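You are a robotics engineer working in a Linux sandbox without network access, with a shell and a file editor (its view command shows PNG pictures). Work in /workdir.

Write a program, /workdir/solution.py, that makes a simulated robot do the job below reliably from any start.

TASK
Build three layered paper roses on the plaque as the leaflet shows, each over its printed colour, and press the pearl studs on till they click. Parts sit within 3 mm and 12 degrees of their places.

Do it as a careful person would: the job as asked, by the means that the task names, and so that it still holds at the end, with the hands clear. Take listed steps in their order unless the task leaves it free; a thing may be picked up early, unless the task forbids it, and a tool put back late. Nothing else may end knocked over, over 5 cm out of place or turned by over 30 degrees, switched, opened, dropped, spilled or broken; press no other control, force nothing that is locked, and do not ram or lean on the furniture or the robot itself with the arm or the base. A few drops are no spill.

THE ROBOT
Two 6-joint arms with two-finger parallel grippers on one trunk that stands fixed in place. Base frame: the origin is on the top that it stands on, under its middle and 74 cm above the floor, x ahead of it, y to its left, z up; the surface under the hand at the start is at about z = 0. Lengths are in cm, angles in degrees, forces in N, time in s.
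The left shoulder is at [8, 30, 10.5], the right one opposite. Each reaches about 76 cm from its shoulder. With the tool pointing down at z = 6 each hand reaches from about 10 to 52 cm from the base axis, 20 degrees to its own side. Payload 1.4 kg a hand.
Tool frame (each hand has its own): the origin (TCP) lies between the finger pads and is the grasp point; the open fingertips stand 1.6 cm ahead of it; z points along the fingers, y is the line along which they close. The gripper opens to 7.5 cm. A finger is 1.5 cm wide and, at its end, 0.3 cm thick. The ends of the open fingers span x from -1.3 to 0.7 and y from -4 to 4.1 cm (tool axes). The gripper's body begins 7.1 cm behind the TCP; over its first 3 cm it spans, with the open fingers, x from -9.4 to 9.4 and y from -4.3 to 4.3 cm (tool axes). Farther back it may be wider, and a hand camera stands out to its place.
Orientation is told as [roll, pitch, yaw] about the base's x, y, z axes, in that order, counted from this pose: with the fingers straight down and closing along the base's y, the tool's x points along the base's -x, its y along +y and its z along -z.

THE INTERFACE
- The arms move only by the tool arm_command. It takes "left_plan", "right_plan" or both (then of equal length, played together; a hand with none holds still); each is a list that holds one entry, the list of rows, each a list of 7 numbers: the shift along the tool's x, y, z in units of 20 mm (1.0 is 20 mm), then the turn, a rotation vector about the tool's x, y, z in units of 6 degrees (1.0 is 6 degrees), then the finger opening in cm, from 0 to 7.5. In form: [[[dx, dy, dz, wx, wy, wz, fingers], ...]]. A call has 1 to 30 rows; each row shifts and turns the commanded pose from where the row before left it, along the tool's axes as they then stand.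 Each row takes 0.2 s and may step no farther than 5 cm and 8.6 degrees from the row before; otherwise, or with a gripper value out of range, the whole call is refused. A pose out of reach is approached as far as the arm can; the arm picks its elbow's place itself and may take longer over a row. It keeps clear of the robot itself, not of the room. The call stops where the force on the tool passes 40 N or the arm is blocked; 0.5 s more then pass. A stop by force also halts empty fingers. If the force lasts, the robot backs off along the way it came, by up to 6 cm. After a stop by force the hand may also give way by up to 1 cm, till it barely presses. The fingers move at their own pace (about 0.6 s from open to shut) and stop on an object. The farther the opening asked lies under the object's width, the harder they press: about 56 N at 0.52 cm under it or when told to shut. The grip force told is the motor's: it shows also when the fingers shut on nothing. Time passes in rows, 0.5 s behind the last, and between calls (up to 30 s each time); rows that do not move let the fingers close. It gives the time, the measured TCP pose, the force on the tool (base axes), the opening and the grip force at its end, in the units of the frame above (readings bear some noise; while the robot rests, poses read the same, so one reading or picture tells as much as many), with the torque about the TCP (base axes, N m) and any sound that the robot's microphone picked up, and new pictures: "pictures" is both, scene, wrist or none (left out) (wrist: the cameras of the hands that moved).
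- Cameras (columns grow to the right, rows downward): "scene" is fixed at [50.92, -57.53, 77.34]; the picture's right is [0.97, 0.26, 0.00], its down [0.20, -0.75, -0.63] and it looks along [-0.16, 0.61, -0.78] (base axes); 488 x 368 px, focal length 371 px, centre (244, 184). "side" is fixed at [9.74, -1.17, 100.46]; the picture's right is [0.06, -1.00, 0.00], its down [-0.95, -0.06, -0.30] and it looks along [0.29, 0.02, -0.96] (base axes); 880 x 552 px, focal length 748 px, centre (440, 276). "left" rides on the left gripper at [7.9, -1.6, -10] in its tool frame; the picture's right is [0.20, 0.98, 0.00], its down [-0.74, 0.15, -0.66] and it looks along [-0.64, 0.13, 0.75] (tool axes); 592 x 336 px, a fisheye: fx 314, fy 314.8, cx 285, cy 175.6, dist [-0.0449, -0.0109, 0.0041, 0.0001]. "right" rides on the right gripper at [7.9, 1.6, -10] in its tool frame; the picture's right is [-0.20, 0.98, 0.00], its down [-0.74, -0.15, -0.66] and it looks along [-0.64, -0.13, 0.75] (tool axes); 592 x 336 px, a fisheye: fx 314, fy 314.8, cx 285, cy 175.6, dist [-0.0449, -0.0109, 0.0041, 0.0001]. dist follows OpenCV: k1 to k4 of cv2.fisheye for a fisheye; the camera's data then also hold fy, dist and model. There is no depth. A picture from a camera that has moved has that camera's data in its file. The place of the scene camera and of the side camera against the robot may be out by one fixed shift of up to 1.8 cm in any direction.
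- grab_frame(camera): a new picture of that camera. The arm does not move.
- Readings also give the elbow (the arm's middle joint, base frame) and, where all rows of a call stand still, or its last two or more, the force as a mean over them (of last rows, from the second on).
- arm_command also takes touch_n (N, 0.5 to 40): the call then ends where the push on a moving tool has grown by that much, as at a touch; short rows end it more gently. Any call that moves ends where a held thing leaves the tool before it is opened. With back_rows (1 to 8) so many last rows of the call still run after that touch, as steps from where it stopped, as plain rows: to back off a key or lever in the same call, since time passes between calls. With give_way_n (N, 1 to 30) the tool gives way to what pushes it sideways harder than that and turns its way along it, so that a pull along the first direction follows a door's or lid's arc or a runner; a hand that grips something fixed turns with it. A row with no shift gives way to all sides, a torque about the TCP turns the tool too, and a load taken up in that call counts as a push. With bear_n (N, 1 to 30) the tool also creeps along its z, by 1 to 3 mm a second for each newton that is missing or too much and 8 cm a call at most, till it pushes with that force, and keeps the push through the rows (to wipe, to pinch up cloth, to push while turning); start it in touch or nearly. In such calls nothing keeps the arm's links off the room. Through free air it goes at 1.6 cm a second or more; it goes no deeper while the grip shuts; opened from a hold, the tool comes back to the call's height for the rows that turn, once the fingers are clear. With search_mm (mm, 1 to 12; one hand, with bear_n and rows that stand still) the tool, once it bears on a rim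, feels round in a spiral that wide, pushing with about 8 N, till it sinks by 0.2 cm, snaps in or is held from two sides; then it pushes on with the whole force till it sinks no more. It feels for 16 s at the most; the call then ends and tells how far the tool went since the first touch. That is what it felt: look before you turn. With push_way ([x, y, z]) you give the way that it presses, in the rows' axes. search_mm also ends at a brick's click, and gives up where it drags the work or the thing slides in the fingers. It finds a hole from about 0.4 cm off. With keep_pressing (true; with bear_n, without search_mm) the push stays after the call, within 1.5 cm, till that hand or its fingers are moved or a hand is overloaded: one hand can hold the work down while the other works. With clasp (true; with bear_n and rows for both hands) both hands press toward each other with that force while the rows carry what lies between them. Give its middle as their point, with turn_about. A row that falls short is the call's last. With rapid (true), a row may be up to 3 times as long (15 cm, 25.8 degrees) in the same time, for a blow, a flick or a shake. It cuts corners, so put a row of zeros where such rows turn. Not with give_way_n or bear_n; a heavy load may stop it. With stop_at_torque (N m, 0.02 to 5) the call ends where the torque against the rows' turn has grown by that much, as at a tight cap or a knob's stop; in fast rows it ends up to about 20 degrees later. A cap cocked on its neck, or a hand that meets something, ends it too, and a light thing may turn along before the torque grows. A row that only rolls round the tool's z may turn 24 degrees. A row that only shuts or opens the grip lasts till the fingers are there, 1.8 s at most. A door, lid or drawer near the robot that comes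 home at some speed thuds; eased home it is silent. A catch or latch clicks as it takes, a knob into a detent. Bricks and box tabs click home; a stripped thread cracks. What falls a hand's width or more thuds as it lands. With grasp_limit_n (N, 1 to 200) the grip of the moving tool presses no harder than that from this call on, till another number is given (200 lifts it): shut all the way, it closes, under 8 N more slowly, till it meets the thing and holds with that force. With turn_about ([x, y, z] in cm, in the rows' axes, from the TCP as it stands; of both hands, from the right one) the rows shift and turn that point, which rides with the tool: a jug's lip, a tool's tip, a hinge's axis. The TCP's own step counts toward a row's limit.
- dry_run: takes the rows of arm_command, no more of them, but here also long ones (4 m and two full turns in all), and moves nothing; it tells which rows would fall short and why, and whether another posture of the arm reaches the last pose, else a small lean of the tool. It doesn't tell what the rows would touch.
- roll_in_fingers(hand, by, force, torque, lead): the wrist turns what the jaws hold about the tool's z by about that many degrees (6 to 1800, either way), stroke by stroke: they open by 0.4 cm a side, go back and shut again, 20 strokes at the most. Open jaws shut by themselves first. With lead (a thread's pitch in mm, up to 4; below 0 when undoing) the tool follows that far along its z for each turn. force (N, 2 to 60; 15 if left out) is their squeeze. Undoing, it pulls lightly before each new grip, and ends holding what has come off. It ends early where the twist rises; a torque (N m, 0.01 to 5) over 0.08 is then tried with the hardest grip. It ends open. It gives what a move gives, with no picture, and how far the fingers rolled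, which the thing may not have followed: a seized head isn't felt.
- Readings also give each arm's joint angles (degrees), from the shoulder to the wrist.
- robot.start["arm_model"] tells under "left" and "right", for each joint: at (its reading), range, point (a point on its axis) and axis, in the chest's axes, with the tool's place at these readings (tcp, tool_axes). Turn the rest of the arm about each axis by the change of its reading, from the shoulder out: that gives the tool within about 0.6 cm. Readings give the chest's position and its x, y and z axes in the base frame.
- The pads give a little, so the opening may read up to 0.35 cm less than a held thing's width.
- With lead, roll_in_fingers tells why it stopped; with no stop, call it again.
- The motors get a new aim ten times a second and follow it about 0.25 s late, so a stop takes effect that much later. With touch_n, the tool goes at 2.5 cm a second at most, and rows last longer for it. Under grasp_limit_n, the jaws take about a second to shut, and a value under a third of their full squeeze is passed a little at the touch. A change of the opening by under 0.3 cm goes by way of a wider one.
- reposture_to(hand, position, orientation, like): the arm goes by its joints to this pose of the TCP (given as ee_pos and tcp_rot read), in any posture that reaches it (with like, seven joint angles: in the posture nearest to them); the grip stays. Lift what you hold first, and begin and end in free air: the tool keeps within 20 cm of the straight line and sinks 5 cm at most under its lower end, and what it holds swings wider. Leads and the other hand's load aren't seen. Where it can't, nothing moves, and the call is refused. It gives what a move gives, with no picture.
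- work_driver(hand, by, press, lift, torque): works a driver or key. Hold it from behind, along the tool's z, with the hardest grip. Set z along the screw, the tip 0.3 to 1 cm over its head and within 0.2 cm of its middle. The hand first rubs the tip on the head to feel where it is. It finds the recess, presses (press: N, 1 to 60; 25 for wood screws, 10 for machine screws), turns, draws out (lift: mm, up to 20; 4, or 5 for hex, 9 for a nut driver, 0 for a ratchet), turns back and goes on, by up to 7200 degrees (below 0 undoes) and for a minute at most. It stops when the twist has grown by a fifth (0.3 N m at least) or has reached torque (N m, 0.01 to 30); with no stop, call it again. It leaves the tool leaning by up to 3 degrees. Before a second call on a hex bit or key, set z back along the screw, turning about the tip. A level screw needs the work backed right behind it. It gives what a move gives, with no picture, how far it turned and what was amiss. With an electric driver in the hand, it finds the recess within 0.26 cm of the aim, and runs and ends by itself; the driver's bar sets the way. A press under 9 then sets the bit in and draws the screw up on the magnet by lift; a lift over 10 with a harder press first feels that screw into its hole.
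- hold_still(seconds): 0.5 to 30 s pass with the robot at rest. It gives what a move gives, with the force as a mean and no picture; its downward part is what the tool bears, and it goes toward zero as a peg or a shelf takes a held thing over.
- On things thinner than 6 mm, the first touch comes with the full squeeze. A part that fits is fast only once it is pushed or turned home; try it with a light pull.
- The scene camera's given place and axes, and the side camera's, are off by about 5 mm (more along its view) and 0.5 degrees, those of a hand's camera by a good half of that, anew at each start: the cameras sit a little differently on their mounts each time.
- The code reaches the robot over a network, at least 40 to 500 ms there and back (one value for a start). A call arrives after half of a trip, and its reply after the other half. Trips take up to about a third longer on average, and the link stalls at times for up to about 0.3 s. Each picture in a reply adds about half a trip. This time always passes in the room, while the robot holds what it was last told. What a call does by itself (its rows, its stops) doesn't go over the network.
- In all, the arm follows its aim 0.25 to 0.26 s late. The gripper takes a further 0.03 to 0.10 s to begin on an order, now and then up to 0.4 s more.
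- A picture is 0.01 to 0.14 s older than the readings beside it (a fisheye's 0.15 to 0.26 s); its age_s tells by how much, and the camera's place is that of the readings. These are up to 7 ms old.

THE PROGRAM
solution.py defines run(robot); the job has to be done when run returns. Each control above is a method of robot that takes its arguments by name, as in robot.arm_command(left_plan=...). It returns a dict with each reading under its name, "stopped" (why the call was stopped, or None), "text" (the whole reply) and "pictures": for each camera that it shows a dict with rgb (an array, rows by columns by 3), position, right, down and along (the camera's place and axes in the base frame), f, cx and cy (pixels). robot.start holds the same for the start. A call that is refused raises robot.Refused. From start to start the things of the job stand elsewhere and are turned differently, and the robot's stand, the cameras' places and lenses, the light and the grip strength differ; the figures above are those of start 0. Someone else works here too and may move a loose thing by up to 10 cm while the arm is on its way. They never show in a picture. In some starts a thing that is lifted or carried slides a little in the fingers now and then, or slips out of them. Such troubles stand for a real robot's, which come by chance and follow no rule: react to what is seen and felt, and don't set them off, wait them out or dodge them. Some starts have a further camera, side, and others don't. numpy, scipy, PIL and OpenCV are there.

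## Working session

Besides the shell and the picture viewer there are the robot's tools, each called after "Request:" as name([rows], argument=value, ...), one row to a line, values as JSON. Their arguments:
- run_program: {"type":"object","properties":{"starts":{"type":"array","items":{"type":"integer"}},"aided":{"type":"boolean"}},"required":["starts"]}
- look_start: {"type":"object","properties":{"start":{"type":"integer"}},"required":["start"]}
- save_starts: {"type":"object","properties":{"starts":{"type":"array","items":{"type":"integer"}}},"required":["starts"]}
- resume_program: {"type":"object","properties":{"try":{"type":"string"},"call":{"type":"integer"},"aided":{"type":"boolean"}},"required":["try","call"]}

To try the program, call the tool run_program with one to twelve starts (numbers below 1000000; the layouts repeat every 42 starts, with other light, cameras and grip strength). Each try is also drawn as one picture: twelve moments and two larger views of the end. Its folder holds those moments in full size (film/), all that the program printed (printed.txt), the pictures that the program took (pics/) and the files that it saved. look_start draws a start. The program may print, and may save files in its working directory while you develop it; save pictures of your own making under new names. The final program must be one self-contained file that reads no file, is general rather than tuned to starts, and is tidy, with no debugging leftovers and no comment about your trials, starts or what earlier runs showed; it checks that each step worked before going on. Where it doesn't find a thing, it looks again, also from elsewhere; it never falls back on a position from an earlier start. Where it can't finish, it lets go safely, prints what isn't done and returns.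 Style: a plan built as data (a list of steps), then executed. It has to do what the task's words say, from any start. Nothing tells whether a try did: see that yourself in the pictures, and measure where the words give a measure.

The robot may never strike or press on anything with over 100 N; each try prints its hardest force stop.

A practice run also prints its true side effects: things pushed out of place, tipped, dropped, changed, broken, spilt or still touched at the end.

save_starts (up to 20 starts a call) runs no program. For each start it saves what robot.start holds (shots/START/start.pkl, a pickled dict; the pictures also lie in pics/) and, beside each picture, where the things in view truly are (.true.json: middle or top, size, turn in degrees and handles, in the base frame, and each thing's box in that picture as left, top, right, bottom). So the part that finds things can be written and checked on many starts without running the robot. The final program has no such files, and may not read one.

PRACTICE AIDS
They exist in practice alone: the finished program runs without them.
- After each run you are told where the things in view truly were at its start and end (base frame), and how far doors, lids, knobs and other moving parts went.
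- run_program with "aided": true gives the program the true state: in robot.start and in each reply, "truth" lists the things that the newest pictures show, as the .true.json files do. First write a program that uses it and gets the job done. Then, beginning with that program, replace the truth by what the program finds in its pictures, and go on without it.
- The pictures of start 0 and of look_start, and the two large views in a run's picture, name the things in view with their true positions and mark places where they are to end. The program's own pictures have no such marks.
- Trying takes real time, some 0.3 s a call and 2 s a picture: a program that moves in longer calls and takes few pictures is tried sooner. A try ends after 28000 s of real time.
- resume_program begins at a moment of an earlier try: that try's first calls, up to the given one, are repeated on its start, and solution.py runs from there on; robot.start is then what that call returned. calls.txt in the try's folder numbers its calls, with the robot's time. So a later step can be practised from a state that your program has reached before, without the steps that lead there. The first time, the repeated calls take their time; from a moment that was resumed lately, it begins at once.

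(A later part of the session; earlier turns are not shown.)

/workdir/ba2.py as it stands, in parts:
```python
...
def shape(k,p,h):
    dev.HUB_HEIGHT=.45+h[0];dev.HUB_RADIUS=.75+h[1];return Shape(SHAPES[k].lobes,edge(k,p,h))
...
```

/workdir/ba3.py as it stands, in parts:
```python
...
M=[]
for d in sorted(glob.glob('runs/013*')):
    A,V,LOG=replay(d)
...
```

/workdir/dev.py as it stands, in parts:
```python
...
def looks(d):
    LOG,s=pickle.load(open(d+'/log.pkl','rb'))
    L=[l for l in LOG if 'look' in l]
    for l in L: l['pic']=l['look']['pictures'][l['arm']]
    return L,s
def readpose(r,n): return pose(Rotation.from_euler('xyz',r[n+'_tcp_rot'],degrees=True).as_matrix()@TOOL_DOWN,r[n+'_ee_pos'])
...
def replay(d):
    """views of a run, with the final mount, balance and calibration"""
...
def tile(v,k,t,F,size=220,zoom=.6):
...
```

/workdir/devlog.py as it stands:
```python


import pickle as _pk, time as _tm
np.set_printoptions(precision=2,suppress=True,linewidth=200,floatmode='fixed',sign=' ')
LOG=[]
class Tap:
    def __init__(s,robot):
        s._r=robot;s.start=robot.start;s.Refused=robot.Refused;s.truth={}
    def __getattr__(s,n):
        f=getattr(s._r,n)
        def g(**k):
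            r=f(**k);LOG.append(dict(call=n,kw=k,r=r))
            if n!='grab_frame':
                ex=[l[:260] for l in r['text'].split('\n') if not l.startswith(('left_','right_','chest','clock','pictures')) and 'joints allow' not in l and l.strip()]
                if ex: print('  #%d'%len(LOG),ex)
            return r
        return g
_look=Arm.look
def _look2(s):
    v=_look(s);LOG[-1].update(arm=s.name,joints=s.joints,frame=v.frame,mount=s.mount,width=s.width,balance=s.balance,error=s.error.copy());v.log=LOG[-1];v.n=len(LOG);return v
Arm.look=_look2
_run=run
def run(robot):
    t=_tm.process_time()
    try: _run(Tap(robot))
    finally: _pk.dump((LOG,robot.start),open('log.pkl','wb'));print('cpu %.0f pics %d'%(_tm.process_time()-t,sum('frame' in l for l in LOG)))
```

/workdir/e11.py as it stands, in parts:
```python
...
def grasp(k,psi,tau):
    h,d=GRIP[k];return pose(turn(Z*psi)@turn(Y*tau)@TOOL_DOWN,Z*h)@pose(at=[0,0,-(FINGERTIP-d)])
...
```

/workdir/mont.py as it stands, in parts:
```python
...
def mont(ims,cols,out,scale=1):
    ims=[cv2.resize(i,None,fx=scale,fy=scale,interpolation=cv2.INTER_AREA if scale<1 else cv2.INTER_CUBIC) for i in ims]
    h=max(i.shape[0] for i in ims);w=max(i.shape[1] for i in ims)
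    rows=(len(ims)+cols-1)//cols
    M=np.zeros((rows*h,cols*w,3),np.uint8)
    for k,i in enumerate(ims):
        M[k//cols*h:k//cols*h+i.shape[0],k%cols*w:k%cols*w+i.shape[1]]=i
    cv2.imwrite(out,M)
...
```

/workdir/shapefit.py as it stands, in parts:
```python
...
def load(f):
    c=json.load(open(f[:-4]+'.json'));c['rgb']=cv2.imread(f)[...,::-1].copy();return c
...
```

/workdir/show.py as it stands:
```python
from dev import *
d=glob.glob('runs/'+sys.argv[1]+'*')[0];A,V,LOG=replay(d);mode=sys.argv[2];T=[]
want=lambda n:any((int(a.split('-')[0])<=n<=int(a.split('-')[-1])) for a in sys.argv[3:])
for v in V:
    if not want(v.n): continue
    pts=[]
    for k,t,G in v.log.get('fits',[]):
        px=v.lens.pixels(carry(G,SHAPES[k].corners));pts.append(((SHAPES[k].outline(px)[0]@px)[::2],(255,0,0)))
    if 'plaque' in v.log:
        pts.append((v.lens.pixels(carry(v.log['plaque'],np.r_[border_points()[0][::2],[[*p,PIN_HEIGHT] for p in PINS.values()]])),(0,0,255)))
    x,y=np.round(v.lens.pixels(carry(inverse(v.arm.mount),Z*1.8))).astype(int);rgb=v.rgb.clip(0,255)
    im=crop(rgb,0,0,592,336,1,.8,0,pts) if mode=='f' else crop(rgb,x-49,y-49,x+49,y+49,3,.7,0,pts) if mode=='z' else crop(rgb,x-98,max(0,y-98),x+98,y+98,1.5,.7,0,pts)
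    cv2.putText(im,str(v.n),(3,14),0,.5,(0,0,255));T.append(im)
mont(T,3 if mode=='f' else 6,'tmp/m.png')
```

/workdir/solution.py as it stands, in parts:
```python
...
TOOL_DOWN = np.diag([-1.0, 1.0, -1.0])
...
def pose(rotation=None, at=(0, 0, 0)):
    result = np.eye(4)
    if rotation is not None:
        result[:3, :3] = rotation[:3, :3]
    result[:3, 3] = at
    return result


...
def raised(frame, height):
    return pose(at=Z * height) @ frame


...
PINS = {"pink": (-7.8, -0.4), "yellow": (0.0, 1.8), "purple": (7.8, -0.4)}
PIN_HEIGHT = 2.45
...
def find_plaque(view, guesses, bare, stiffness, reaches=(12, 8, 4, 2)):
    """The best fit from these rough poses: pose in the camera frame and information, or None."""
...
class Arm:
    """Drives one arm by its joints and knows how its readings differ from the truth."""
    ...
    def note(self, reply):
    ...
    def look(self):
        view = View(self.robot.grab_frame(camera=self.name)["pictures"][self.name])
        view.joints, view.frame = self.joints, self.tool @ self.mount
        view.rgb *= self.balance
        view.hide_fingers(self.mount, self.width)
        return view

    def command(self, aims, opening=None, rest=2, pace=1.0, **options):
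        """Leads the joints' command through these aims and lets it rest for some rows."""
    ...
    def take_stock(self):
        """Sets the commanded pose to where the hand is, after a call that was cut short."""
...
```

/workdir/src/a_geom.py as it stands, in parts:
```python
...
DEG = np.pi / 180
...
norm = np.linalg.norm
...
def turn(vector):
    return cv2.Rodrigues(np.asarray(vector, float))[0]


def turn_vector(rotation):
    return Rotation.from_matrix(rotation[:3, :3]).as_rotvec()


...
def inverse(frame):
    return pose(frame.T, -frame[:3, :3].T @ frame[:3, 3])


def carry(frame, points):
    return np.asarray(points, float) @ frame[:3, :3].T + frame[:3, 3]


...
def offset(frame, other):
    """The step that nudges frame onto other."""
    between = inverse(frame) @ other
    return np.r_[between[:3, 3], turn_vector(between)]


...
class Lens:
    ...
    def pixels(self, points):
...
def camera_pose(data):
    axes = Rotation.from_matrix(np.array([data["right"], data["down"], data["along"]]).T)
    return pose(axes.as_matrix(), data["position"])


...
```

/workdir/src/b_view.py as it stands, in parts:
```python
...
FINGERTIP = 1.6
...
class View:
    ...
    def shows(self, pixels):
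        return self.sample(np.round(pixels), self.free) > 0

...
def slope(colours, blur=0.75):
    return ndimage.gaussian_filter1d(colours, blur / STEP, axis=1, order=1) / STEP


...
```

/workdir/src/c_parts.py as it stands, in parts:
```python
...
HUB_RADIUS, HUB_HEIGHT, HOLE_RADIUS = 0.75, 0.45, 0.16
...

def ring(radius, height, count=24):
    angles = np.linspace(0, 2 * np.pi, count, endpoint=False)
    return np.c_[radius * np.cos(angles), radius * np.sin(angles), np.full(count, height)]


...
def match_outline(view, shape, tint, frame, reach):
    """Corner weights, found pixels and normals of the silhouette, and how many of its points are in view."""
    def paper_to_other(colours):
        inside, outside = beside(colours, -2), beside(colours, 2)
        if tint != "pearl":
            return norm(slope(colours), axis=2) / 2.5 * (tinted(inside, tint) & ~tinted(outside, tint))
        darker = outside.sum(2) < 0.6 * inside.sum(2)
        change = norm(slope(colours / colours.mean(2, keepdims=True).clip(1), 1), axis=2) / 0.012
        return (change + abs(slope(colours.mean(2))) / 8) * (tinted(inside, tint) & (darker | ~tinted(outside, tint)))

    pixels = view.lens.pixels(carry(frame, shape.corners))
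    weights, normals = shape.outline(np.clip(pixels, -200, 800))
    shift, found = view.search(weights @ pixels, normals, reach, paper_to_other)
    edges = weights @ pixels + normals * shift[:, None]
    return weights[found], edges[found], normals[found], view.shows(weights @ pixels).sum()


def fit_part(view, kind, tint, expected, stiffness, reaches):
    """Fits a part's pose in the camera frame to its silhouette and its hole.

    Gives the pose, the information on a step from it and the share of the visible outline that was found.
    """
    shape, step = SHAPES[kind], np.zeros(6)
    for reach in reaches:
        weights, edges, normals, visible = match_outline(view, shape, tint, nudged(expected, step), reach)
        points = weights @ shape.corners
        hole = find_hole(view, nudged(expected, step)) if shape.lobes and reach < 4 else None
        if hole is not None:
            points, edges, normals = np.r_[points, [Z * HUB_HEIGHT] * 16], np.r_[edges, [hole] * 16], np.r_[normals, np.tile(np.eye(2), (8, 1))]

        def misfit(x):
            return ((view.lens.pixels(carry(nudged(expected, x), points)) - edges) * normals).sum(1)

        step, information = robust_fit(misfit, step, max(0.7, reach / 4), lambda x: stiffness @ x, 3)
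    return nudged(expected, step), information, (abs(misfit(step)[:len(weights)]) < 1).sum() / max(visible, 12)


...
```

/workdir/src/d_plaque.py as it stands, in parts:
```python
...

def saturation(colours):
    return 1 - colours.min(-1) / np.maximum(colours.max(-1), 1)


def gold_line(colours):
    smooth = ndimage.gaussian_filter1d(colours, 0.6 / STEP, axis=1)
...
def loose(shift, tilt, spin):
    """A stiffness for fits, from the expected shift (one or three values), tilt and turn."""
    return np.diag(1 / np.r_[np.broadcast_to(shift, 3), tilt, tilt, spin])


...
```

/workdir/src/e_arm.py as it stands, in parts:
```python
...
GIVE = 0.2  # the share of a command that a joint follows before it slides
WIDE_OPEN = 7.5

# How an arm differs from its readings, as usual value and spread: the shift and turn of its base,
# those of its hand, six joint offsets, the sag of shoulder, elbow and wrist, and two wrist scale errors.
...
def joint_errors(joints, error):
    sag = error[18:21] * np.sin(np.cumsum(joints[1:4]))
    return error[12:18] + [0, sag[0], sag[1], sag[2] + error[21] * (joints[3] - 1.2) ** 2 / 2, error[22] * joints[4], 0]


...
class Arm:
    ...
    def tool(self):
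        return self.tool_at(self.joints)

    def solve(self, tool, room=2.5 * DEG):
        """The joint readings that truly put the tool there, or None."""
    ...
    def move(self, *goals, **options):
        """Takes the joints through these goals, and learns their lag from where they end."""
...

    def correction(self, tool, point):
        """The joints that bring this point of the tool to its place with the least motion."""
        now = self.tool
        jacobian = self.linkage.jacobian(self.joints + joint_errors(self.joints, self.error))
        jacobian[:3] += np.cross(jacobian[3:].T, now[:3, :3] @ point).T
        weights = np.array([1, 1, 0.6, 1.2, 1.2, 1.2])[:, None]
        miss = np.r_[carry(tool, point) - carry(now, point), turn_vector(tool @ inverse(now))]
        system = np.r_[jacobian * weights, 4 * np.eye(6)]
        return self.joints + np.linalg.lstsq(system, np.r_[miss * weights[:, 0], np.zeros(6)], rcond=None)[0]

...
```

```bash
cd /workdir && rm -f tmp/m.png && python show.py 014 z 318-410 && python -c "
import cv2;print(cv2.imread('tmp/m.png').shape)"
```

```text
(1176, 1764, 3)
```

View /workdir/tmp/m.png

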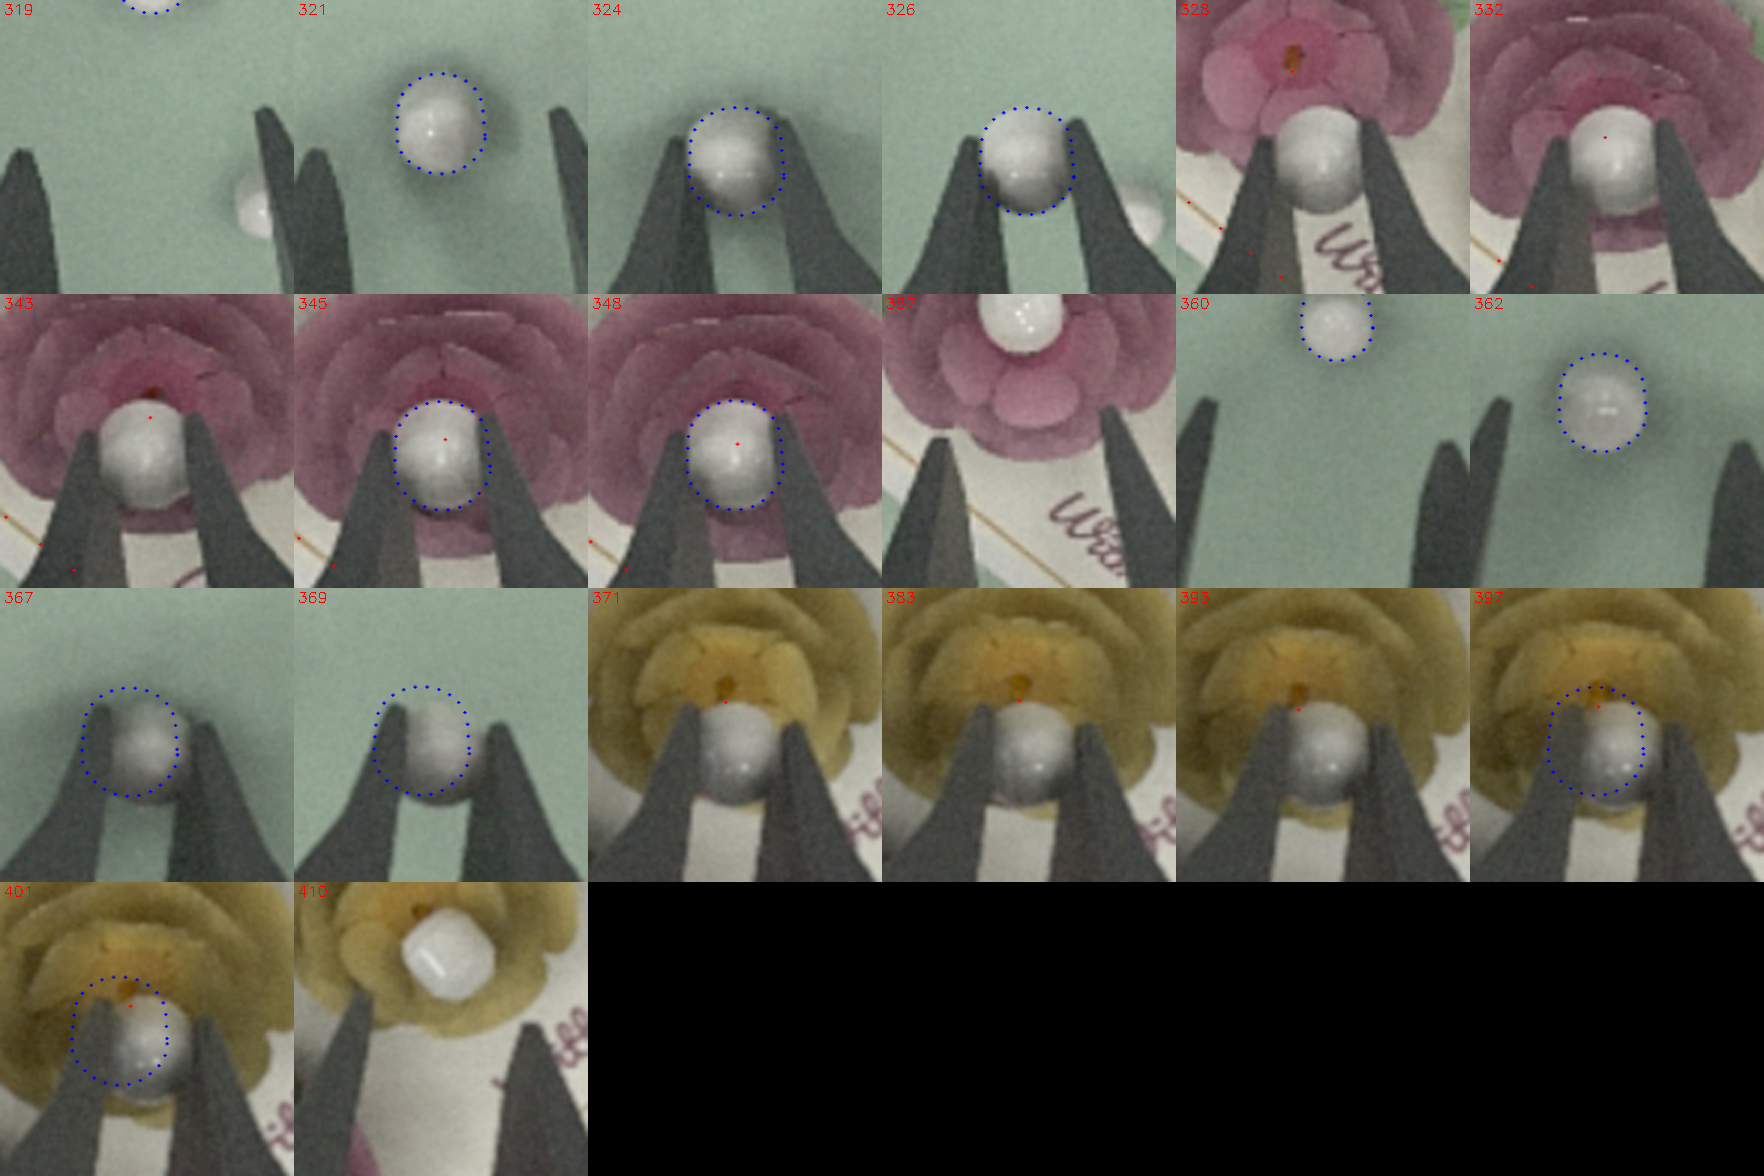

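```bash
cd /workdir && sed -n '340,346p' runs/014_start21/calls.txt | cut -c1-150; cat > t10.py <<'E'
from dev import *
A,V,LOG=replay('runs/014_start21')
print(LOG[342]['r'].keys(), LOG[342]['r']['text'][:300]);print(LOG[348]['r'].keys());print(LOG[348]['r']['text'][:900])
D=[]
for v in V[18:]:
    p=LOG[v.n-2]['r'];a=v.arm
    if a.name+'_ee_pos' not in p: continue
    T=camera_pose(v.log['r']['pictures'][a.name])@inverse(a.given_mount)
    D.append(np.degrees(a.linkage.solve(T)-a.linkage.solve(readpose(p,a.name))))
D=np.array(D);print(D.std(0),abs(D).max(0));print(a.linkage.shoulder,a.linkage.upper,a.linkage.fore,a.linkage.neck,a.linkage.wrist,np.degrees(a.linkage.limits))
E
python t10.py
```

```text
340 478.2 s arm_command
341 479.5 s arm_command
342 480.8 s arm_command
343 480.9 s grab_frame
344 482.3 s arm_command
345 482.5 s grab_frame
346 483.9 s arm_command
dict_keys(['stopped', 'text', 'taken', 'truth', 'pictures']) taken
dict_keys(['stopped', 'text', 'clock', 'left_ee_pos', 'left_tcp_rot', 'left_force', 'left_mean force', 'left_wrist_torque', 'left_grip_width', 'left_gripper_force', 'left_joint angles', 'left_elbow', 'right_ee_pos', 'right_tcp_rot', 'right_force', 'right_mean force', 'right_wrist_torque', 'right_grip_width', 'right_gripper_force', 'right_joint angles', 'right_elbow', "right joints allow a turn about the tool's z of", 'chest position', 'chest axes', 'truth', 'pictures'])
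clock: 487.7
left_ee_pos: [17.25, 54.19, 23.71]
left_tcp_rot: [-0.8, -16.3, 65.9]
left_force: [-0.2, -0.7, -0.2]
left_mean force: [0.14, 0.44, -0.07]
left_wrist_torque: [0.05, 0.03, -0.01]
left_grip_width: 6.54
left_gripper_force: 0.0
left_joint angles: [-65.6, -1.1, 0.0, 78.7, 86.1, 89.3, 0.3]
left_elbow: [6.59, 31.4, 36.89]
right_ee_pos: [20.64, -3.47, 6.42]
right_tcp_rot: [2.4, 4.3, 61.0]
right_force: [4.7, 3.3, 11.9]
right_mean force: [3.8, 3.18, 10.18]
right_wrist_torque: [0.04, -0.05, -0.01]
right_grip_width: 1.24
right_gripper_force: 38.7
right_joint angles: [60.0, 21.7, 0.0, 93.4, 69.2, 87.7, -1.0]
right_elbow: [11.89, -19.79, 35.01]
right joints allow a turn about the tool's z of: [120.0, -120.0]
chest position: [-0.01, -0.0, 10.5]
chest axes: [[1.0, 0.0, 0.0001], [0.0, 1.0, 0.0], [-0.0001, 0.0, 1.0]]
[0.077 0.111 0.159 0.078 0.055 0.084] [0.212 0.361 0.4   0.199 0.17  0.246]
[ 2.   0.  10.5] 26.4064689044181 25.229696787714268 7.394100269738414 [ -4.398   0.008 -16.628] [[-173.  -88.    2.  -88.  -88. -118.]
 [ 148.  118.  175.   88.   88.  118.]]
```

```bash
cd /workdir && cat > t10.py <<'E'
from dev import *
A,V,LOG=replay('runs/014_start21')
print({k:v for k,v in LOG[342]['r']['pictures']['right'].items() if k!='rgb'})
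for v in V[-22:]:
    p=LOG[v.n-2]['r'];a=v.arm
    if a.name+'_ee_pos' not in p: continue
    C=camera_pose(v.log['r']['pictures'][a.name]);o=offset(readpose(p,a.name)@a.given_mount,C)
    print(v.n,o[:3],o[3:]/DEG)
E
python t10.py
```

```text
{'position': array([16.24, -9.28, 17.62]), 'right': array([-0.751,  0.659,  0.029]), 'down': array([0.538, 0.587, 0.605]), 'along': array([ 0.382,  0.47 , -0.796]), 'f': 314.0, 'cx': 285.0, 'cy': 175.6, 'fy': 314.8, 'dist': array([-0.045, -0.011,  0.004,  0.   ]), 'model': 'fisheye', 'age_s': 0.244}
314 [-0.005  0.023  0.015] [-0.083 -0.005 -0.086]
317 [ 0.003 -0.019  0.014] [-0.169  0.004 -0.024]
319 [0.    0.047 0.011] [-0.024 -0.072 -0.043]
321 [ 0.011 -0.028  0.018] [ 0.011 -0.009 -0.008]
324 [-0.016  0.007  0.003] [-0.018 -0.031 -0.002]
326 [-0.039 -0.023 -0.011] [ 0.044 -0.075 -0.016]
328 [0.006 0.017 0.008] [-0.119  0.037 -0.04 ]
332 [-0.019 -0.025  0.003] [-0.139  0.025 -0.09 ]
343 [ 0.019  0.005 -0.014] [-0.061  0.015 -0.027]
345 [ 0.001 -0.015 -0.011] [-0.074 -0.033 -0.037]
348 [-0.033 -0.016 -0.025] [-0.095  0.03  -0.065]
357 [ 0.006 -0.007  0.01 ] [-0.037  0.005 -0.018]
360 [-0.034 -0.063 -0.038] [ 0.032 -0.052 -0.077]
362 [-0.01  -0.045 -0.048] [ 0.123 -0.016 -0.109]
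367 [-0.031 -0.059 -0.055] [ 0.091 -0.02  -0.064]
369 [-0.048 -0.035 -0.072] [ 0.08   0.008 -0.038]
371 [-0.048 -0.098 -0.079] [ 0.092 -0.08  -0.099]
383 [-0.062 -0.068 -0.108] [ 0.105 -0.023 -0.099]
393 [-0.024 -0.082 -0.098] [ 0.059 -0.059 -0.094]
397 [-0.061 -0.092 -0.096] [ 0.053 -0.059 -0.057]
401 [-0.06  -0.086 -0.12 ] [ 0.043 -0.012 -0.078]
410 [-0.056 -0.068 -0.106] [ 0.142 -0.043 -0.096]
```

```bash
cd /workdir && python - <<'E'
import re
s=open('src/e_arm.py').read()
old=s[s.index("    def correction(self, tool, point):"):]
new='''    def jacobian(self, point):
        """The shift of this point of the tool, and the tool's turn, for each joint's turn."""
        jacobian = self.linkage.jacobian(self.joints + joint_errors(self.joints, self.error))
        jacobian[:3] += np.cross(jacobian[3:].T, self.tool[:3, :3] @ point).T
        return jacobian

    def settle(self, tool, across=0.06, upright=0.1, point=Z * FINGERTIP, tries=10):
        """Creeps, with the least motion, till a point of the tool is within these distances of its place."""
        weights = np.array([1, 1, 0.6, 1.2, 1.2, 1.2])
        for attempt in range(tries + 1):
            miss = np.r_[carry(tool, point) - carry(self.tool, point), turn_vector(tool @ inverse(self.tool))]
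            there = norm(miss[:2]) < across and abs(miss[2]) < upright
            if there or attempt == tries:
                return there
            system = np.r_[self.jacobian(point) * weights[:, None], 4 * np.eye(6)]
            self.move(self.joints + np.linalg.lstsq(system, np.r_[miss * weights, np.zeros(6)], rcond=None)[0])

    def creep(self, point, goal, means, within, tries=8):
        """Brings a point of the tool to its goal along some axes, by as many joints; the others hold still."""
        axes, joints = means
        for attempt in range(tries + 1):
            miss = (goal - carry(self.tool, point))[axes]
            if norm(miss) < within or attempt == tries:
                return norm(miss) < within
            step = np.zeros(6)
            step[joints] = np.linalg.solve(self.jacobian(point)[np.ix_(axes, joints)], miss)
            self.move(self.joints + step)
'''
s=s.replace(old,new)
s=s.replace("WIDE_OPEN = 7.5\n","WIDE_OPEN = 7.5\nSIDEWAYS_BY_WRIST, UPRIGHT_BY_SHOULDER = ([0, 1], [3, 4]), ([2], [1])\n")
open('src/e_arm.py','w').write(s)
s=open('src/c_parts.py').read()
old=s[s.index("        darker = outside"):s.index("    pixels = view.lens.pixels(carry(frame, shape.corners))\n    weights, normals = shape.outline")]
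new='''        change = norm(slope(colours / colours.mean(2, keepdims=True).clip(1), 1), axis=2) / 0.012
        grey = (saturation(inside) < 0.25) & (saturation(outside) > saturation(inside) - 0.02)
        return np.hypot(change, slope(colours.mean(2)) / 5) * grey

'''
s=s.replace(old,new)
s=s.replace('''def ring(radius''','''def saturation(colours):
    return 1 - colours.min(-1) / np.maximum(colours.max(-1), 1)


def ring(radius''')
s=s.replace('''            points, edges, normals = np.r_[points, [Z * HUB_HEIGHT] * 16], np.r_[edges, [hole] * 16], np.r_[normals, np.tile(np.eye(2), (8, 1))]
''','''            points, edges = np.r_[points, [Z * HUB_HEIGHT] * 16], np.r_[edges, [hole] * 16]
            normals = np.r_[normals, np.tile(np.eye(2), (8, 1))]
''')
open('src/c_parts.py','w').write(s)
s=open('src/d_plaque.py').read()
s=s.replace('''def saturation(colours):
    return 1 - colours.min(-1) / np.maximum(colours.max(-1), 1)


''','')
open('src/d_plaque.py','w').write(s)
E
cat > t10.py <<'E'
from dev import *
exec(open('e11.py').read().split('def six')[0])
A,V,LOG=replay('runs/014_start21');T=[]
for v in V:
    if v.n not in (324,326,328,332,343,345,367,369,371,383,393,397): continue
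    a=v.arm;H=inverse(grasp('stud',0,0))
    G,I,q=fit_part(v,'stud','pearl',inverse(a.mount)@H,loose([.3,.05,.03],.01,.001),(8,4,2));print(v.n,(a.mount@G)[:3,3],round(q,2),end=' | ')
    G2,I,q=fit_part(v,'stud','pearl',G,loose([.3,.3,.3],.01,.001),(2,2));print((a.mount@G2)[:3,3],round(q,2), (v.frame@G)[:3,3])
    T.append(tile(v,'stud','pearl',G,200,.8))
mont(T,6,'tmp/m.png')
E
rm tmp/m.png; python t10.py
```

```text
324 [ 0.073 -0.004  2.055] 0.95 | [ 0.033 -0.012  2.113] 0.95 [ 30.075 -33.931  -0.586]
326 [ 0.071 -0.027  2.059] 1.0 | [-0.015 -0.051  2.185] 0.95 [ 30.034 -33.936   5.081]
328 [ 0.092 -0.009  2.05 ] 1.0 | [ 0.095 -0.01   2.044] 1.0 [20.785 -2.5    5.672]
332 [ 0.105 -0.006  2.035] 1.0 | [0.263 0.029 1.799] 1.0 [20.932 -2.983  4.382]
343 [0.108 0.003 2.036] 0.9 | [0.27  0.038 1.793] 0.95 [21.165 -2.919  4.389]
345 [ 0.108 -0.003  2.035] 0.9 | [0.316 0.039 1.718] 1.0 [20.982 -2.877  3.896]
367 [-0.101 -0.037  2.058] 0.67 | [-0.248  0.012  2.288] 0.68 [36.262 15.415 -0.422]
369 [-0.077 -0.048  2.065] 1.0 | [-0.288  0.017  2.369] 0.95 [36.414 15.379  5.08 ]
371 [-0.064 -0.038  2.058] 0.83 | [-0.149 -0.023  2.191] 0.88 [18.227  5.174  5.504]
383 [-0.003 -0.004  2.05 ] 0.32 | [ 0.    -0.007  2.05 ] 0.32 [18.82   4.914  4.346]
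393 [-0.088 -0.018  2.051] 0.39 | [ 0.001 -0.067  1.941] 0.5 [18.911  4.947  4.177]
397 [-0.105 -0.023  2.051] 0.41 | [-0.114 -0.044  2.056] 0.39 [18.949  4.725  3.796]
```

View /workdir/tmp/m.png

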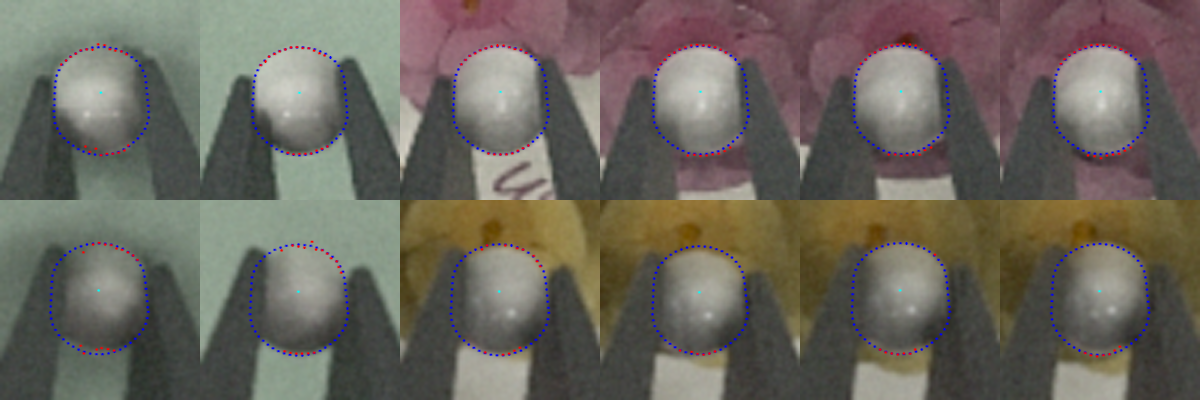

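```bash
cd /workdir && sed -i 's/grey = (saturation(inside) < 0.25) & (saturation(outside) > saturation(inside) - 0.02)/grey = (saturation(inside) < 0.45) \& (saturation(outside) > saturation(inside) - 0.06)/' src/c_parts.py && cat > e12.py <<'E'
def six(F): return np.r_[F[:3,3],turn_vector(F)/DEG]
def restore(robot,d,n):
    L,s=_pk.load(open('/workdir/runs/'+d+'/log.pkl','rb'))
    class Rb: start=s
    A={k:Arm(Rb,k) for k in ('left','right')}
    for l in L[:n]:
        if 'frame' in l: a=A[l['arm']];a.mount,a.balance,a.error=l['mount'],l['balance'],l['error']
        if 'plaque' in l: P=l['frame']@l['plaque']
        if 'left_ee_pos' in l['r']:
            for a in A.values():
                a.note(l['r']);a.robot=robot
                if a.name+'_plan' in l['kw']: a.opening=l['kw'][a.name+'_plan'][0][-1][6]
    return A,P
def run(robot):
    A,P=restore(robot,'014_start21',343);a=A['right'];a.take_stock();col='pink';seat=pose(at=[*PINS[col],0]);bare=['purple']
    H=pose(TOOL_DOWN,[.3+OFF,.04,1.72]);pt=H[:3,3]
    def track(P):
        v=a.look();f=find_plaque(v,[P],bare,loose([.5,.5,.2],.006,.02),(16,8,4,2));v.log['plaque']=f[0]
        G,I,q=fit_part(v,'stud','pearl',inverse(a.mount)@H,loose([.3,.05,.03],.01,.001),(8,4,2));v.log['fits']=[('stud','pearl',G)]
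        P=v.frame@f[0];print('look',six(inverse(P@seat)@a.tool@H)[:3],(a.mount@G)[:3,3],[(x['foot_top_z'],x['tilt']) for x in v.log['r']['truth'] if 'stud' in x['name'] and x['centre'][2]>2]);return P
    st=lambda s:print(s,carry(inverse(P@seat)@a.tool,pt),a.reply['right_force'],(a.aim-a.joints)/DEG,len(LOG))
    P=track(P);a.creep(pt,carry(P@seat,Z*2.8),UPRIGHT_BY_SHOULDER,.1);st('up')
    for i in range(3):
        P=track(P);tip=carry(P@seat,Z*PIN_HEIGHT);way=a.jacobian(pt)[:3,1];now=carry(a.tool,pt);goal=tip+way*(now-tip)[2]/way[2]
        if norm(goal-now)<.05: break
        a.creep(pt,goal,SIDEWAYS_BY_WRIST,.03);st('side')
    a.creep(pt,carry(P@seat,Z*2.1),UPRIGHT_BY_SHOULDER,.1,3);st('down');P=track(P)
    for o in OPTS:
        try: a.command([],rest=8,**o)
        except Trouble as e: print(e)
        st(str(o));a.take_stock()
    P=track(P);a.command([],opening=a.width+1,rest=4);a.move(a.solve(raised(a.tool,3),0));track(P)
E
(cat src/*.py e12.py; echo "OFF=0;OPTS=[dict(bear_n=f) for f in (3,6,10,15,22,30)]"; cat devlog.py) > solution.py
```

```text
(no output)
```

Request:
resume_program(try="014_start21", call=343, aided=true)

```text
start 21: the program crashed; ended at 482 s after 2 calls; force stops 0; side effects: rp pearl0 is still touched; picture: runs/015_start21/film.png
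truly, at the start (base frame, cm): rose plaque middle [19.7, 5.3, 2.0], turned 93.0 degrees; paper leaf pair middle [47.6, 43.4, 0.4], turned -175.0 degrees; large pink petal layer middle [17.5, 24.6, 0.8], turned 61.0 degrees; medium pink petal layer middle [49.0, -5.1, 0.8], turned -177.0 degrees; small pink petal layer middle [38.4, -15.1, 1.0], turned 77.0 degrees; paper leaf pair middle [38.7, 34.0, 0.8], turned -110.0 degrees; large yellow petal layer middle [43.7, 12.9, 0.8], turned 59.0 degrees; medium yellow petal layer middle [33.9, -3.2, 0.8], turned 106.0 degrees; small yellow petal layer middle [41.5, -26.5, 1.0], turned 36.0 degrees; paper leaf pair middle [49.2, 3.4, 0.4], turned 145.0 degrees; large purple petal layer middle [32.9, 7.2, 0.8], turned -94.0 degrees; medium purple petal layer middle [12.9, -21.9, 0.8], turned -144.0 degrees; small purple petal layer middle [20.6, -11.9, 0.6], turned 172.0 degrees; pearl stud middle [29.5, -33.7, 0.7], turned 84.0 degrees; pearl stud middle [35.9, -33.0, 0.7], turned -132.0 degrees; pearl stud middle [35.7, 15.5, 0.7], turned 86.0 degrees
truly, at the end (base frame, cm): rose plaque middle [19.7, 5.3, 2.0], turned 93.0 degrees; paper leaf pair middle [17.8, 5.2, 2.0], turned 105.0 degrees; large pink petal layer middle [20.5, -2.5, 2.9], turned -14.0 degrees; medium pink petal layer middle [20.5, -2.5, 3.3], turned -123.0 degrees; small pink petal layer middle [20.5, -2.5, 3.6], turned 131.0 degrees; paper leaf pair middle [20.6, -2.5, 2.0], turned 149.0 degrees; large yellow petal layer middle [17.9, 5.1, 2.9], turned -15.0 degrees; medium yellow petal layer middle [17.9, 5.1, 3.3], turned 166.0 degrees; small yellow petal layer middle [17.9, 5.1, 3.6], turned 129.0 degrees; paper leaf pair middle [49.2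, 3.4, 0.4], turned 145.0 degrees; large purple petal layer middle [32.9, 7.2, 0.8], turned -94.0 degrees; medium purple petal layer middle [12.9, -21.9, 0.8], turned -144.0 degrees; small purple petal layer middle [20.6, -11.9, 0.6], turned 172.0 degrees; pearl stud middle [20.5, -2.7, 5.4], turned 153.0 degrees; pearl stud middle [35.9, -33.0, 0.7], turned -132.0 degrees; pearl stud middle [35.7, 15.5, 0.7], turned 86.0 degrees
cpu 0 pics 0
Traceback (most recent call last):
  File "solution.py", line 922, in run
    try: _run(Tap(robot))
         ~~~~^^^^^^^^^^^^
  File "solution.py", line 886, in run
    P=track(P);a.creep(pt,carry(P@seat,Z*2.8),UPRIGHT_BY_SHOULDER,.1);st('up')
  File "solution.py", line 882, in track
    v=a.look();f=find_plaque(v,[P],bare,loose([.5,.5,.2],.006,.02),(16,8,4,2));v.log['plaque']=f[0]
  File "solution.py", line 917, in _look2
    v=_look(s);LOG[-1].update(arm=s.name,joints=s.joints,frame=v.frame,mount=s.mount,width=s.width,balance=s.balance,error=s.error.copy());v.log=LOG[-1];v.n=len(LOG);return v
  File "solution.py", line 678, in look
    view.joints, view.frame = self.joints, self.tool @ self.mount
                                           ^^^^^^^^^
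  File "solution.py", line 665, in tool
    return self.tool_at(self.joints)
           ~~~~~~~~~~~~^^^^^^^^^^^^^
  File "solution.py", line 657, in tool_at
    return nudged(self.footing(error) @ self.linkage.tool(joints + joint_errors(joints, error)), error[6:12])
                                                                   ~~~~~~~~~~~~^^^^^^^^^^^^^^^
  File "solution.py", line 624, in joint_errors
    sag = error[18:21] * np.sin(np.cumsum(joints[1:4]))
          ~~~~~~~~~~~~~^~~~~~~~~~~~~~~~~~~~~~~~~~~~~~~~
ValueError: operands could not be broadcast together with shapes (0,) (3,)
```

```bash
cd /workdir && sed -i "s/l\['balance'\],l\['error'\]$/l['balance'],l['error'] if len(l['error'])>20 else np.r_[l['error'][6:9],np.zeros(9),l['error'][:6],np.zeros(5)]/" e12.py && (cat src/*.py e12.py; echo "OFF=0;OPTS=[dict(bear_n=f) for f in (3,6,10,15,22,30)]"; cat devlog.py) > solution.py
```

```text
(no output)
```

Request:
resume_program(try="014_start21", call=343, aided=true)

```text
start 21: the program ran to its end; ended at 509 s after 24 calls; force stops 0; side effects: none; picture: runs/016_start21/film.png
truly, at the start (base frame, cm): rose plaque middle [19.7, 5.3, 2.0], turned 93.0 degrees; paper leaf pair middle [47.6, 43.4, 0.4], turned -175.0 degrees; large pink petal layer middle [17.5, 24.6, 0.8], turned 61.0 degrees; medium pink petal layer middle [49.0, -5.1, 0.8], turned -177.0 degrees; small pink petal layer middle [38.4, -15.1, 1.0], turned 77.0 degrees; paper leaf pair middle [38.7, 34.0, 0.8], turned -110.0 degrees; large yellow petal layer middle [43.7, 12.9, 0.8], turned 59.0 degrees; medium yellow petal layer middle [33.9, -3.2, 0.8], turned 106.0 degrees; small yellow petal layer middle [41.5, -26.5, 1.0], turned 36.0 degrees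; paper leaf pair middle [49.2, 3.4, 0.4], turned 145.0 degrees; large purple petal layer middle [32.9, 7.2, 0.8], turned -94.0 degrees; medium purple petal layer middle [12.9, -21.9, 0.8], turned -144.0 degrees; small purple petal layer middle [20.6, -11.9, 0.6], turned 172.0 degrees; pearl stud middle [29.5, -33.7, 0.7], turned 84.0 degrees; pearl stud middle [35.9, -33.0, 0.7], turned -132.0 degrees; pearl stud middle [35.7, 15.5, 0.7], turned 86.0 degrees
truly, at the end (base frame, cm): rose plaque middle [19.7, 5.3, 2.0], turned 93.0 degrees; paper leaf pair middle [17.8, 5.2, 2.0], turned 105.0 degrees; large pink petal layer middle [20.6, -2.5, 2.9], turned -18.0 degrees; medium pink petal layer middle [20.5, -2.5, 3.3], turned -132.0 degrees; small pink petal layer middle [20.5, -2.5, 3.6], turned 144.0 degrees; paper leaf pair middle [20.6, -2.5, 2.0], turned 148.0 degrees; large yellow petal layer middle [17.9, 5.1, 2.9], turned -15.0 degrees; medium yellow petal layer middle [17.9, 5.1, 3.3], turned 166.0 degrees; small yellow petal layer middle [17.9, 5.1, 3.6], turned 130.0 degrees; paper leaf pair middle [49.2, 3.4, 0.4], turned 145.0 degrees; large purple petal layer middle [32.9, 7.2, 0.8], turned -94.0 degrees; medium purple petal layer middle [12.9, -21.9, 0.8], turned -144.0 degrees; small purple petal layer middle [20.6, -11.9, 0.6], turned 172.0 degrees; pearl stud middle [20.5, -2.5, 4.2], turned 152.0 degrees; pearl stud middle [35.9, -33.0, 0.7], turned -132.0 degrees; pearl stud middle [35.7, 15.5, 0.7], turned 86.0 degrees
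look [-0.23  0.11  3.17] [ 0.31  0.05  1.72] [([4.6, 6.1], 2)]
up [-0.28  0.16  2.73] [-0.9, -1.2, 1.0] [-0.11  1.29  0.12 -0.04  0.11  0.11] 3
look [-0.30  0.16  2.75] [ 0.31  0.04  1.72] [([4.2, 5.7], 3)]
side [ 0.06 -0.01  2.58] [-0.5, -1.6, 2.2] [-0.10  1.15  0.06 -1.27  0.46  0.10] 5
look [ 0.01 -0.03  2.59] [ 0.31  0.05  1.72] [([4.0, 5.5], 2)]
  #7 ['heard: snap']
down [-0.08  0.05  2.04] [-2.3, -1.9, 3.0] [-0.08  1.22  0.10 -1.31  0.37  0.18] 7
look [-0.05  0.10  2.04] [ 0.31  0.04  1.73] [([3.5, 5.0], 3)]
{'bear_n': 3} [-0.04  0.09  2.03] [0.3, 1.3, 6.8] [-0.07  1.28  0.01 -1.18  0.37  0.17] 9
{'bear_n': 6} [-0.04  0.12  2.03] [2.9, 6.0, 10.7] [-0.05  0.14 -0.18  0.13  0.00 -0.05] 11
{'bear_n': 10} [-0.00  0.16  2.04] [4.0, 5.8, 12.1] [-0.09  0.29 -0.31  0.32 -0.01  0.09] 13
{'bear_n': 15} [ 0.03  0.20  1.98] [3.3, 3.6, 16.1] [-0.08  1.17 -1.53  1.57 -0.02 -0.02] 15
{'bear_n': 22} [ 0.03  0.22  1.95] [2.9, 3.8, 20.9] [-0.03  1.69 -2.08  2.09 -0.03  0.02] 17
{'bear_n': 30} [-0.10  0.34  1.76] [2.1, 3.6, 25.0] [-0.04  1.76 -2.60  2.34 -0.02  0.04] 19
look [-0.06  0.10  2.00] [ 0.28  0.03  1.72] [([3.5, 5.0], 1)]
look [ 0.05  0.32  5.47] [ 0.12 -0.09  1.71] [([3.5, 5.0], 0)]
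cpu 1 pics 6
```

```bash
cd /workdir && cat > t10.py <<'E'
from dev import *
LOG,s=pickle.load(open(sorted(glob.glob('runs/*'))[-1]+'/log.pkl','rb'))
for i,l in enumerate(LOG):
    print(i+1,l['call'][:4],l['kw'].get('bear_n',''),[(x['name'][:5],x['yaw'],x['foot_top_z'][0],x['tilt']) for x in l['r'].get('truth',[]) if norm(np.subtract(x['centre'][:2],(20.5,-2.5)))<1] if l['call'][0]=='g' else '', [k for k in l['r'] if 'heard' in k or 'sound' in k],end='\n' if l['call'][0]=='g' else '; ')
print(LOG[6]['r'].get('heard'))
E
python t10.py
```

```text
1 repo   []; 2 grab  [('large', -14.0, 2.1, 0), ('mediu', -123.0, 2.5, 0), ('small', 131.0, 3.0, 0), ('paper', 149.0, 1.6, 0), ('pearl', 153.0, 4.6, 2)] []
3 arm_   []; 4 grab  [('large', -14.0, 2.1, 0), ('mediu', -123.0, 2.5, 0), ('small', 131.0, 3.0, 0), ('paper', 149.0, 1.6, 0), ('pearl', 153.0, 4.2, 3)] []
5 arm_   []; 6 grab  [('large', -14.0, 2.1, 0), ('mediu', -123.0, 2.5, 0), ('small', 131.0, 3.0, 0), ('paper', 149.0, 1.6, 0), ('pearl', 153.0, 4.0, 2)] []
7 arm_   ['heard']; 8 grab  [('large', -14.0, 2.1, 0), ('mediu', -123.0, 2.5, 0), ('small', 132.0, 3.0, 0), ('paper', 149.0, 1.6, 0), ('pearl', 153.0, 3.5, 3)] []
9 arm_ 3  []; 10 repo   []; 11 arm_ 6  []; 12 repo   []; 13 arm_ 10  []; 14 repo   []; 15 arm_ 15  []; 16 repo   []; 17 arm_ 22  []; 18 repo   []; 19 arm_ 30  []; 20 repo   []; 21 grab  [('large', -14.0, 2.1, 0), ('mediu', -123.0, 2.5, 0), ('small', 132.0, 3.0, 0), ('paper', 149.0, 1.6, 0), ('pearl', 152.0, 3.5, 1)] []
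22 arm_   []; 23 arm_   []; 24 grab  [('large', -18.0, 2.0, 0), ('mediu', -132.0, 2.5, 0), ('small', 144.0, 2.9, 0), ('paper', 148.0, 1.6, 0), ('pearl', 152.0, 3.5, 0)] []
snap
```

```bash
cd /workdir && sed -i 's/opening=a.width+1,rest=4/opening=1.9,rest=4/' e12.py && (cat src/*.py e12.py; echo "OFF=.2;OPTS=[dict(bear_n=10,search_mm=4)]"; cat devlog.py) > solution.py
```

```text
(no output)
```

Request:
resume_program(try="014_start21", call=343, aided=true)

```text
start 21: the program ran to its end; ended at 523 s after 38 calls; force stops 0; side effects: none; picture: runs/017_start21/film.png
truly, at the start (base frame, cm): rose plaque middle [19.7, 5.3, 2.0], turned 93.0 degrees; paper leaf pair middle [47.6, 43.4, 0.4], turned -175.0 degrees; large pink petal layer middle [17.5, 24.6, 0.8], turned 61.0 degrees; medium pink petal layer middle [49.0, -5.1, 0.8], turned -177.0 degrees; small pink petal layer middle [38.4, -15.1, 1.0], turned 77.0 degrees; paper leaf pair middle [38.7, 34.0, 0.8], turned -110.0 degrees; large yellow petal layer middle [43.7, 12.9, 0.8], turned 59.0 degrees; medium yellow petal layer middle [33.9, -3.2, 0.8], turned 106.0 degrees; small yellow petal layer middle [41.5, -26.5, 1.0], turned 36.0 degrees; paper leaf pair middle [49.2, 3.4, 0.4], turned 145.0 degrees; large purple petal layer middle [32.9, 7.2, 0.8], turned -94.0 degrees; medium purple petal layer middle [12.9, -21.9, 0.8], turned -144.0 degrees; small purple petal layer middle [20.6, -11.9, 0.6], turned 172.0 degrees; pearl stud middle [29.5, -33.7, 0.7], turned 84.0 degrees; pearl stud middle [35.9, -33.0, 0.7], turned -132.0 degrees; pearl stud middle [35.7, 15.5, 0.7], turned 86.0 degrees
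truly, at the end (base frame, cm): rose plaque middle [19.8, 5.5, 2.0], turned 94.0 degrees; paper leaf pair middle [18.0, 5.4, 2.0], turned 105.0 degrees; large pink petal layer middle [20.8, -2.3, 2.9], turned -14.0 degrees; medium pink petal layer middle [20.8, -2.3, 3.3], turned -126.0 degrees; small pink petal layer middle [20.8, -2.3, 3.6], turned 127.0 degrees; paper leaf pair middle [20.8, -2.3, 2.0], turned 150.0 degrees; large yellow petal layer middle [18.1, 5.4, 2.9], turned -14.0 degrees; medium yellow petal layer middle [18.0, 5.4, 3.3], turned 166.0 degrees; small yellow petal layer middle [18.0, 5.4, 3.6], turned 130.0 degrees; paper leaf pair middle [49.2, 3.4, 0.4], turned 145.0 degrees; large purple petal layer middle [32.9, 7.2, 0.8], turned -94.0 degrees; medium purple petal layer middle [12.9, -21.9, 0.8], turned -144.0 degrees; small purple petal layer middle [20.6, -11.9, 0.6], turned 172.0 degrees; pearl stud middle [20.8, -2.2, 4.2], turned 153.0 degrees; pearl stud middle [35.9, -33.0, 0.7], turned -132.0 degrees; pearl stud middle [35.7, 15.5, 0.7], turned 86.0 degrees
look [-0.40  0.21  3.17] [ 0.32  0.05  1.72] [([4.6, 6.1], 2)]
up [-0.45  0.26  2.74] [-1.1, -1.4, 0.9] [-0.11  1.30  0.14 -0.06  0.11  0.11] 3
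look [-0.47  0.26  2.77] [ 0.32  0.04  1.72] [([4.2, 5.7], 3)]
side [-0.05  0.05  2.51] [-0.9, 0.5, 3.3] [-0.09  1.08  0.03 -3.43 -0.56  0.19] 12
look [-0.14  0.09  2.49] [ 0.32  0.05  1.72] [([3.9, 5.5], 2)]
side [-0.15  0.09  2.43] [-2.6, -2.3, 2.8] [-0.02  0.95  0.05 -5.63 -0.51  0.22] 21
look [-0.14  0.12  2.44] [ 0.31  0.05  1.72] [([3.9, 5.4], 2)]
side [-0.00 -0.02  2.32] [-1.4, -2.4, 0.9] [-0.10  0.89 -0.04 -0.46  0.61  0.10] 29
down [-0.00 -0.00  2.12] [-0.8, -1.9, 1.6] [-0.12  1.43 -0.04 -0.38  0.62  0.12] 30
look [-0.21  0.21  2.15] [ 0.31  0.05  1.72] [([3.6, 5.1], 2)]
  #32 ['the right tool went since the first touch: [0.0, -0.01, -0.08]', 'heard: snap', 'stopped in row 8 (right hand): it sank and bears again, or is held from two sides; the commanded pose is now the measured one']
the right arm stopped: stopped in row 8 (right hand): it sank and bears again, or is held from two sides; the commanded pose is now the measured one
{'bear_n': 10, 'search_mm': 4} [-0.25  0.23  2.10] [0.4, 1.3, 0.7] [ 0.06  0.02 -0.01 -0.01 -0.00  0.04] 33
look [-0.22  0.21  2.03] [ 0.31  0.04  1.73] [([3.5, 5.0], 2)]
look [-0.18  0.19  5.63] [ 0.42  0.04  1.72] [([3.5, 5.0], 0)]
cpu 1 pics 7
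```

```bash
cd /workdir && cat > t10.py <<'E'
from dev import *
T=[]
for d in sorted(glob.glob('runs/013*')):
    A,V,LOG=replay(d)
    for v in V[18:]:
        for t in v.truth:
            if 'stud' not in t['name']: continue
            c=carry(inverse(v.frame),t['centre']);p=v.lens.pixels(c)
            if norm(c)<24 and v.shows(p[None,None])[0,0] and (t['tilt']>20 or len(T)<40 and np.random.rand()<.35):
                im=cv2.resize(cv2.getRectSubPix(v.rgb.clip(0,255).astype(np.uint8)[...,::-1].copy(),(71,71),tuple(np.round(p))),(142,142),interpolation=cv2.INTER_CUBIC)
                cv2.putText(im,'%s %d %d'%(d[-2:],v.n,t['tilt']),(2,12),0,.4,(0,0,255));T.append(im)
mont(T,10,'tmp/m.png')
E
rm tmp/m.png; python t10.py
```

```text
(no output)
```

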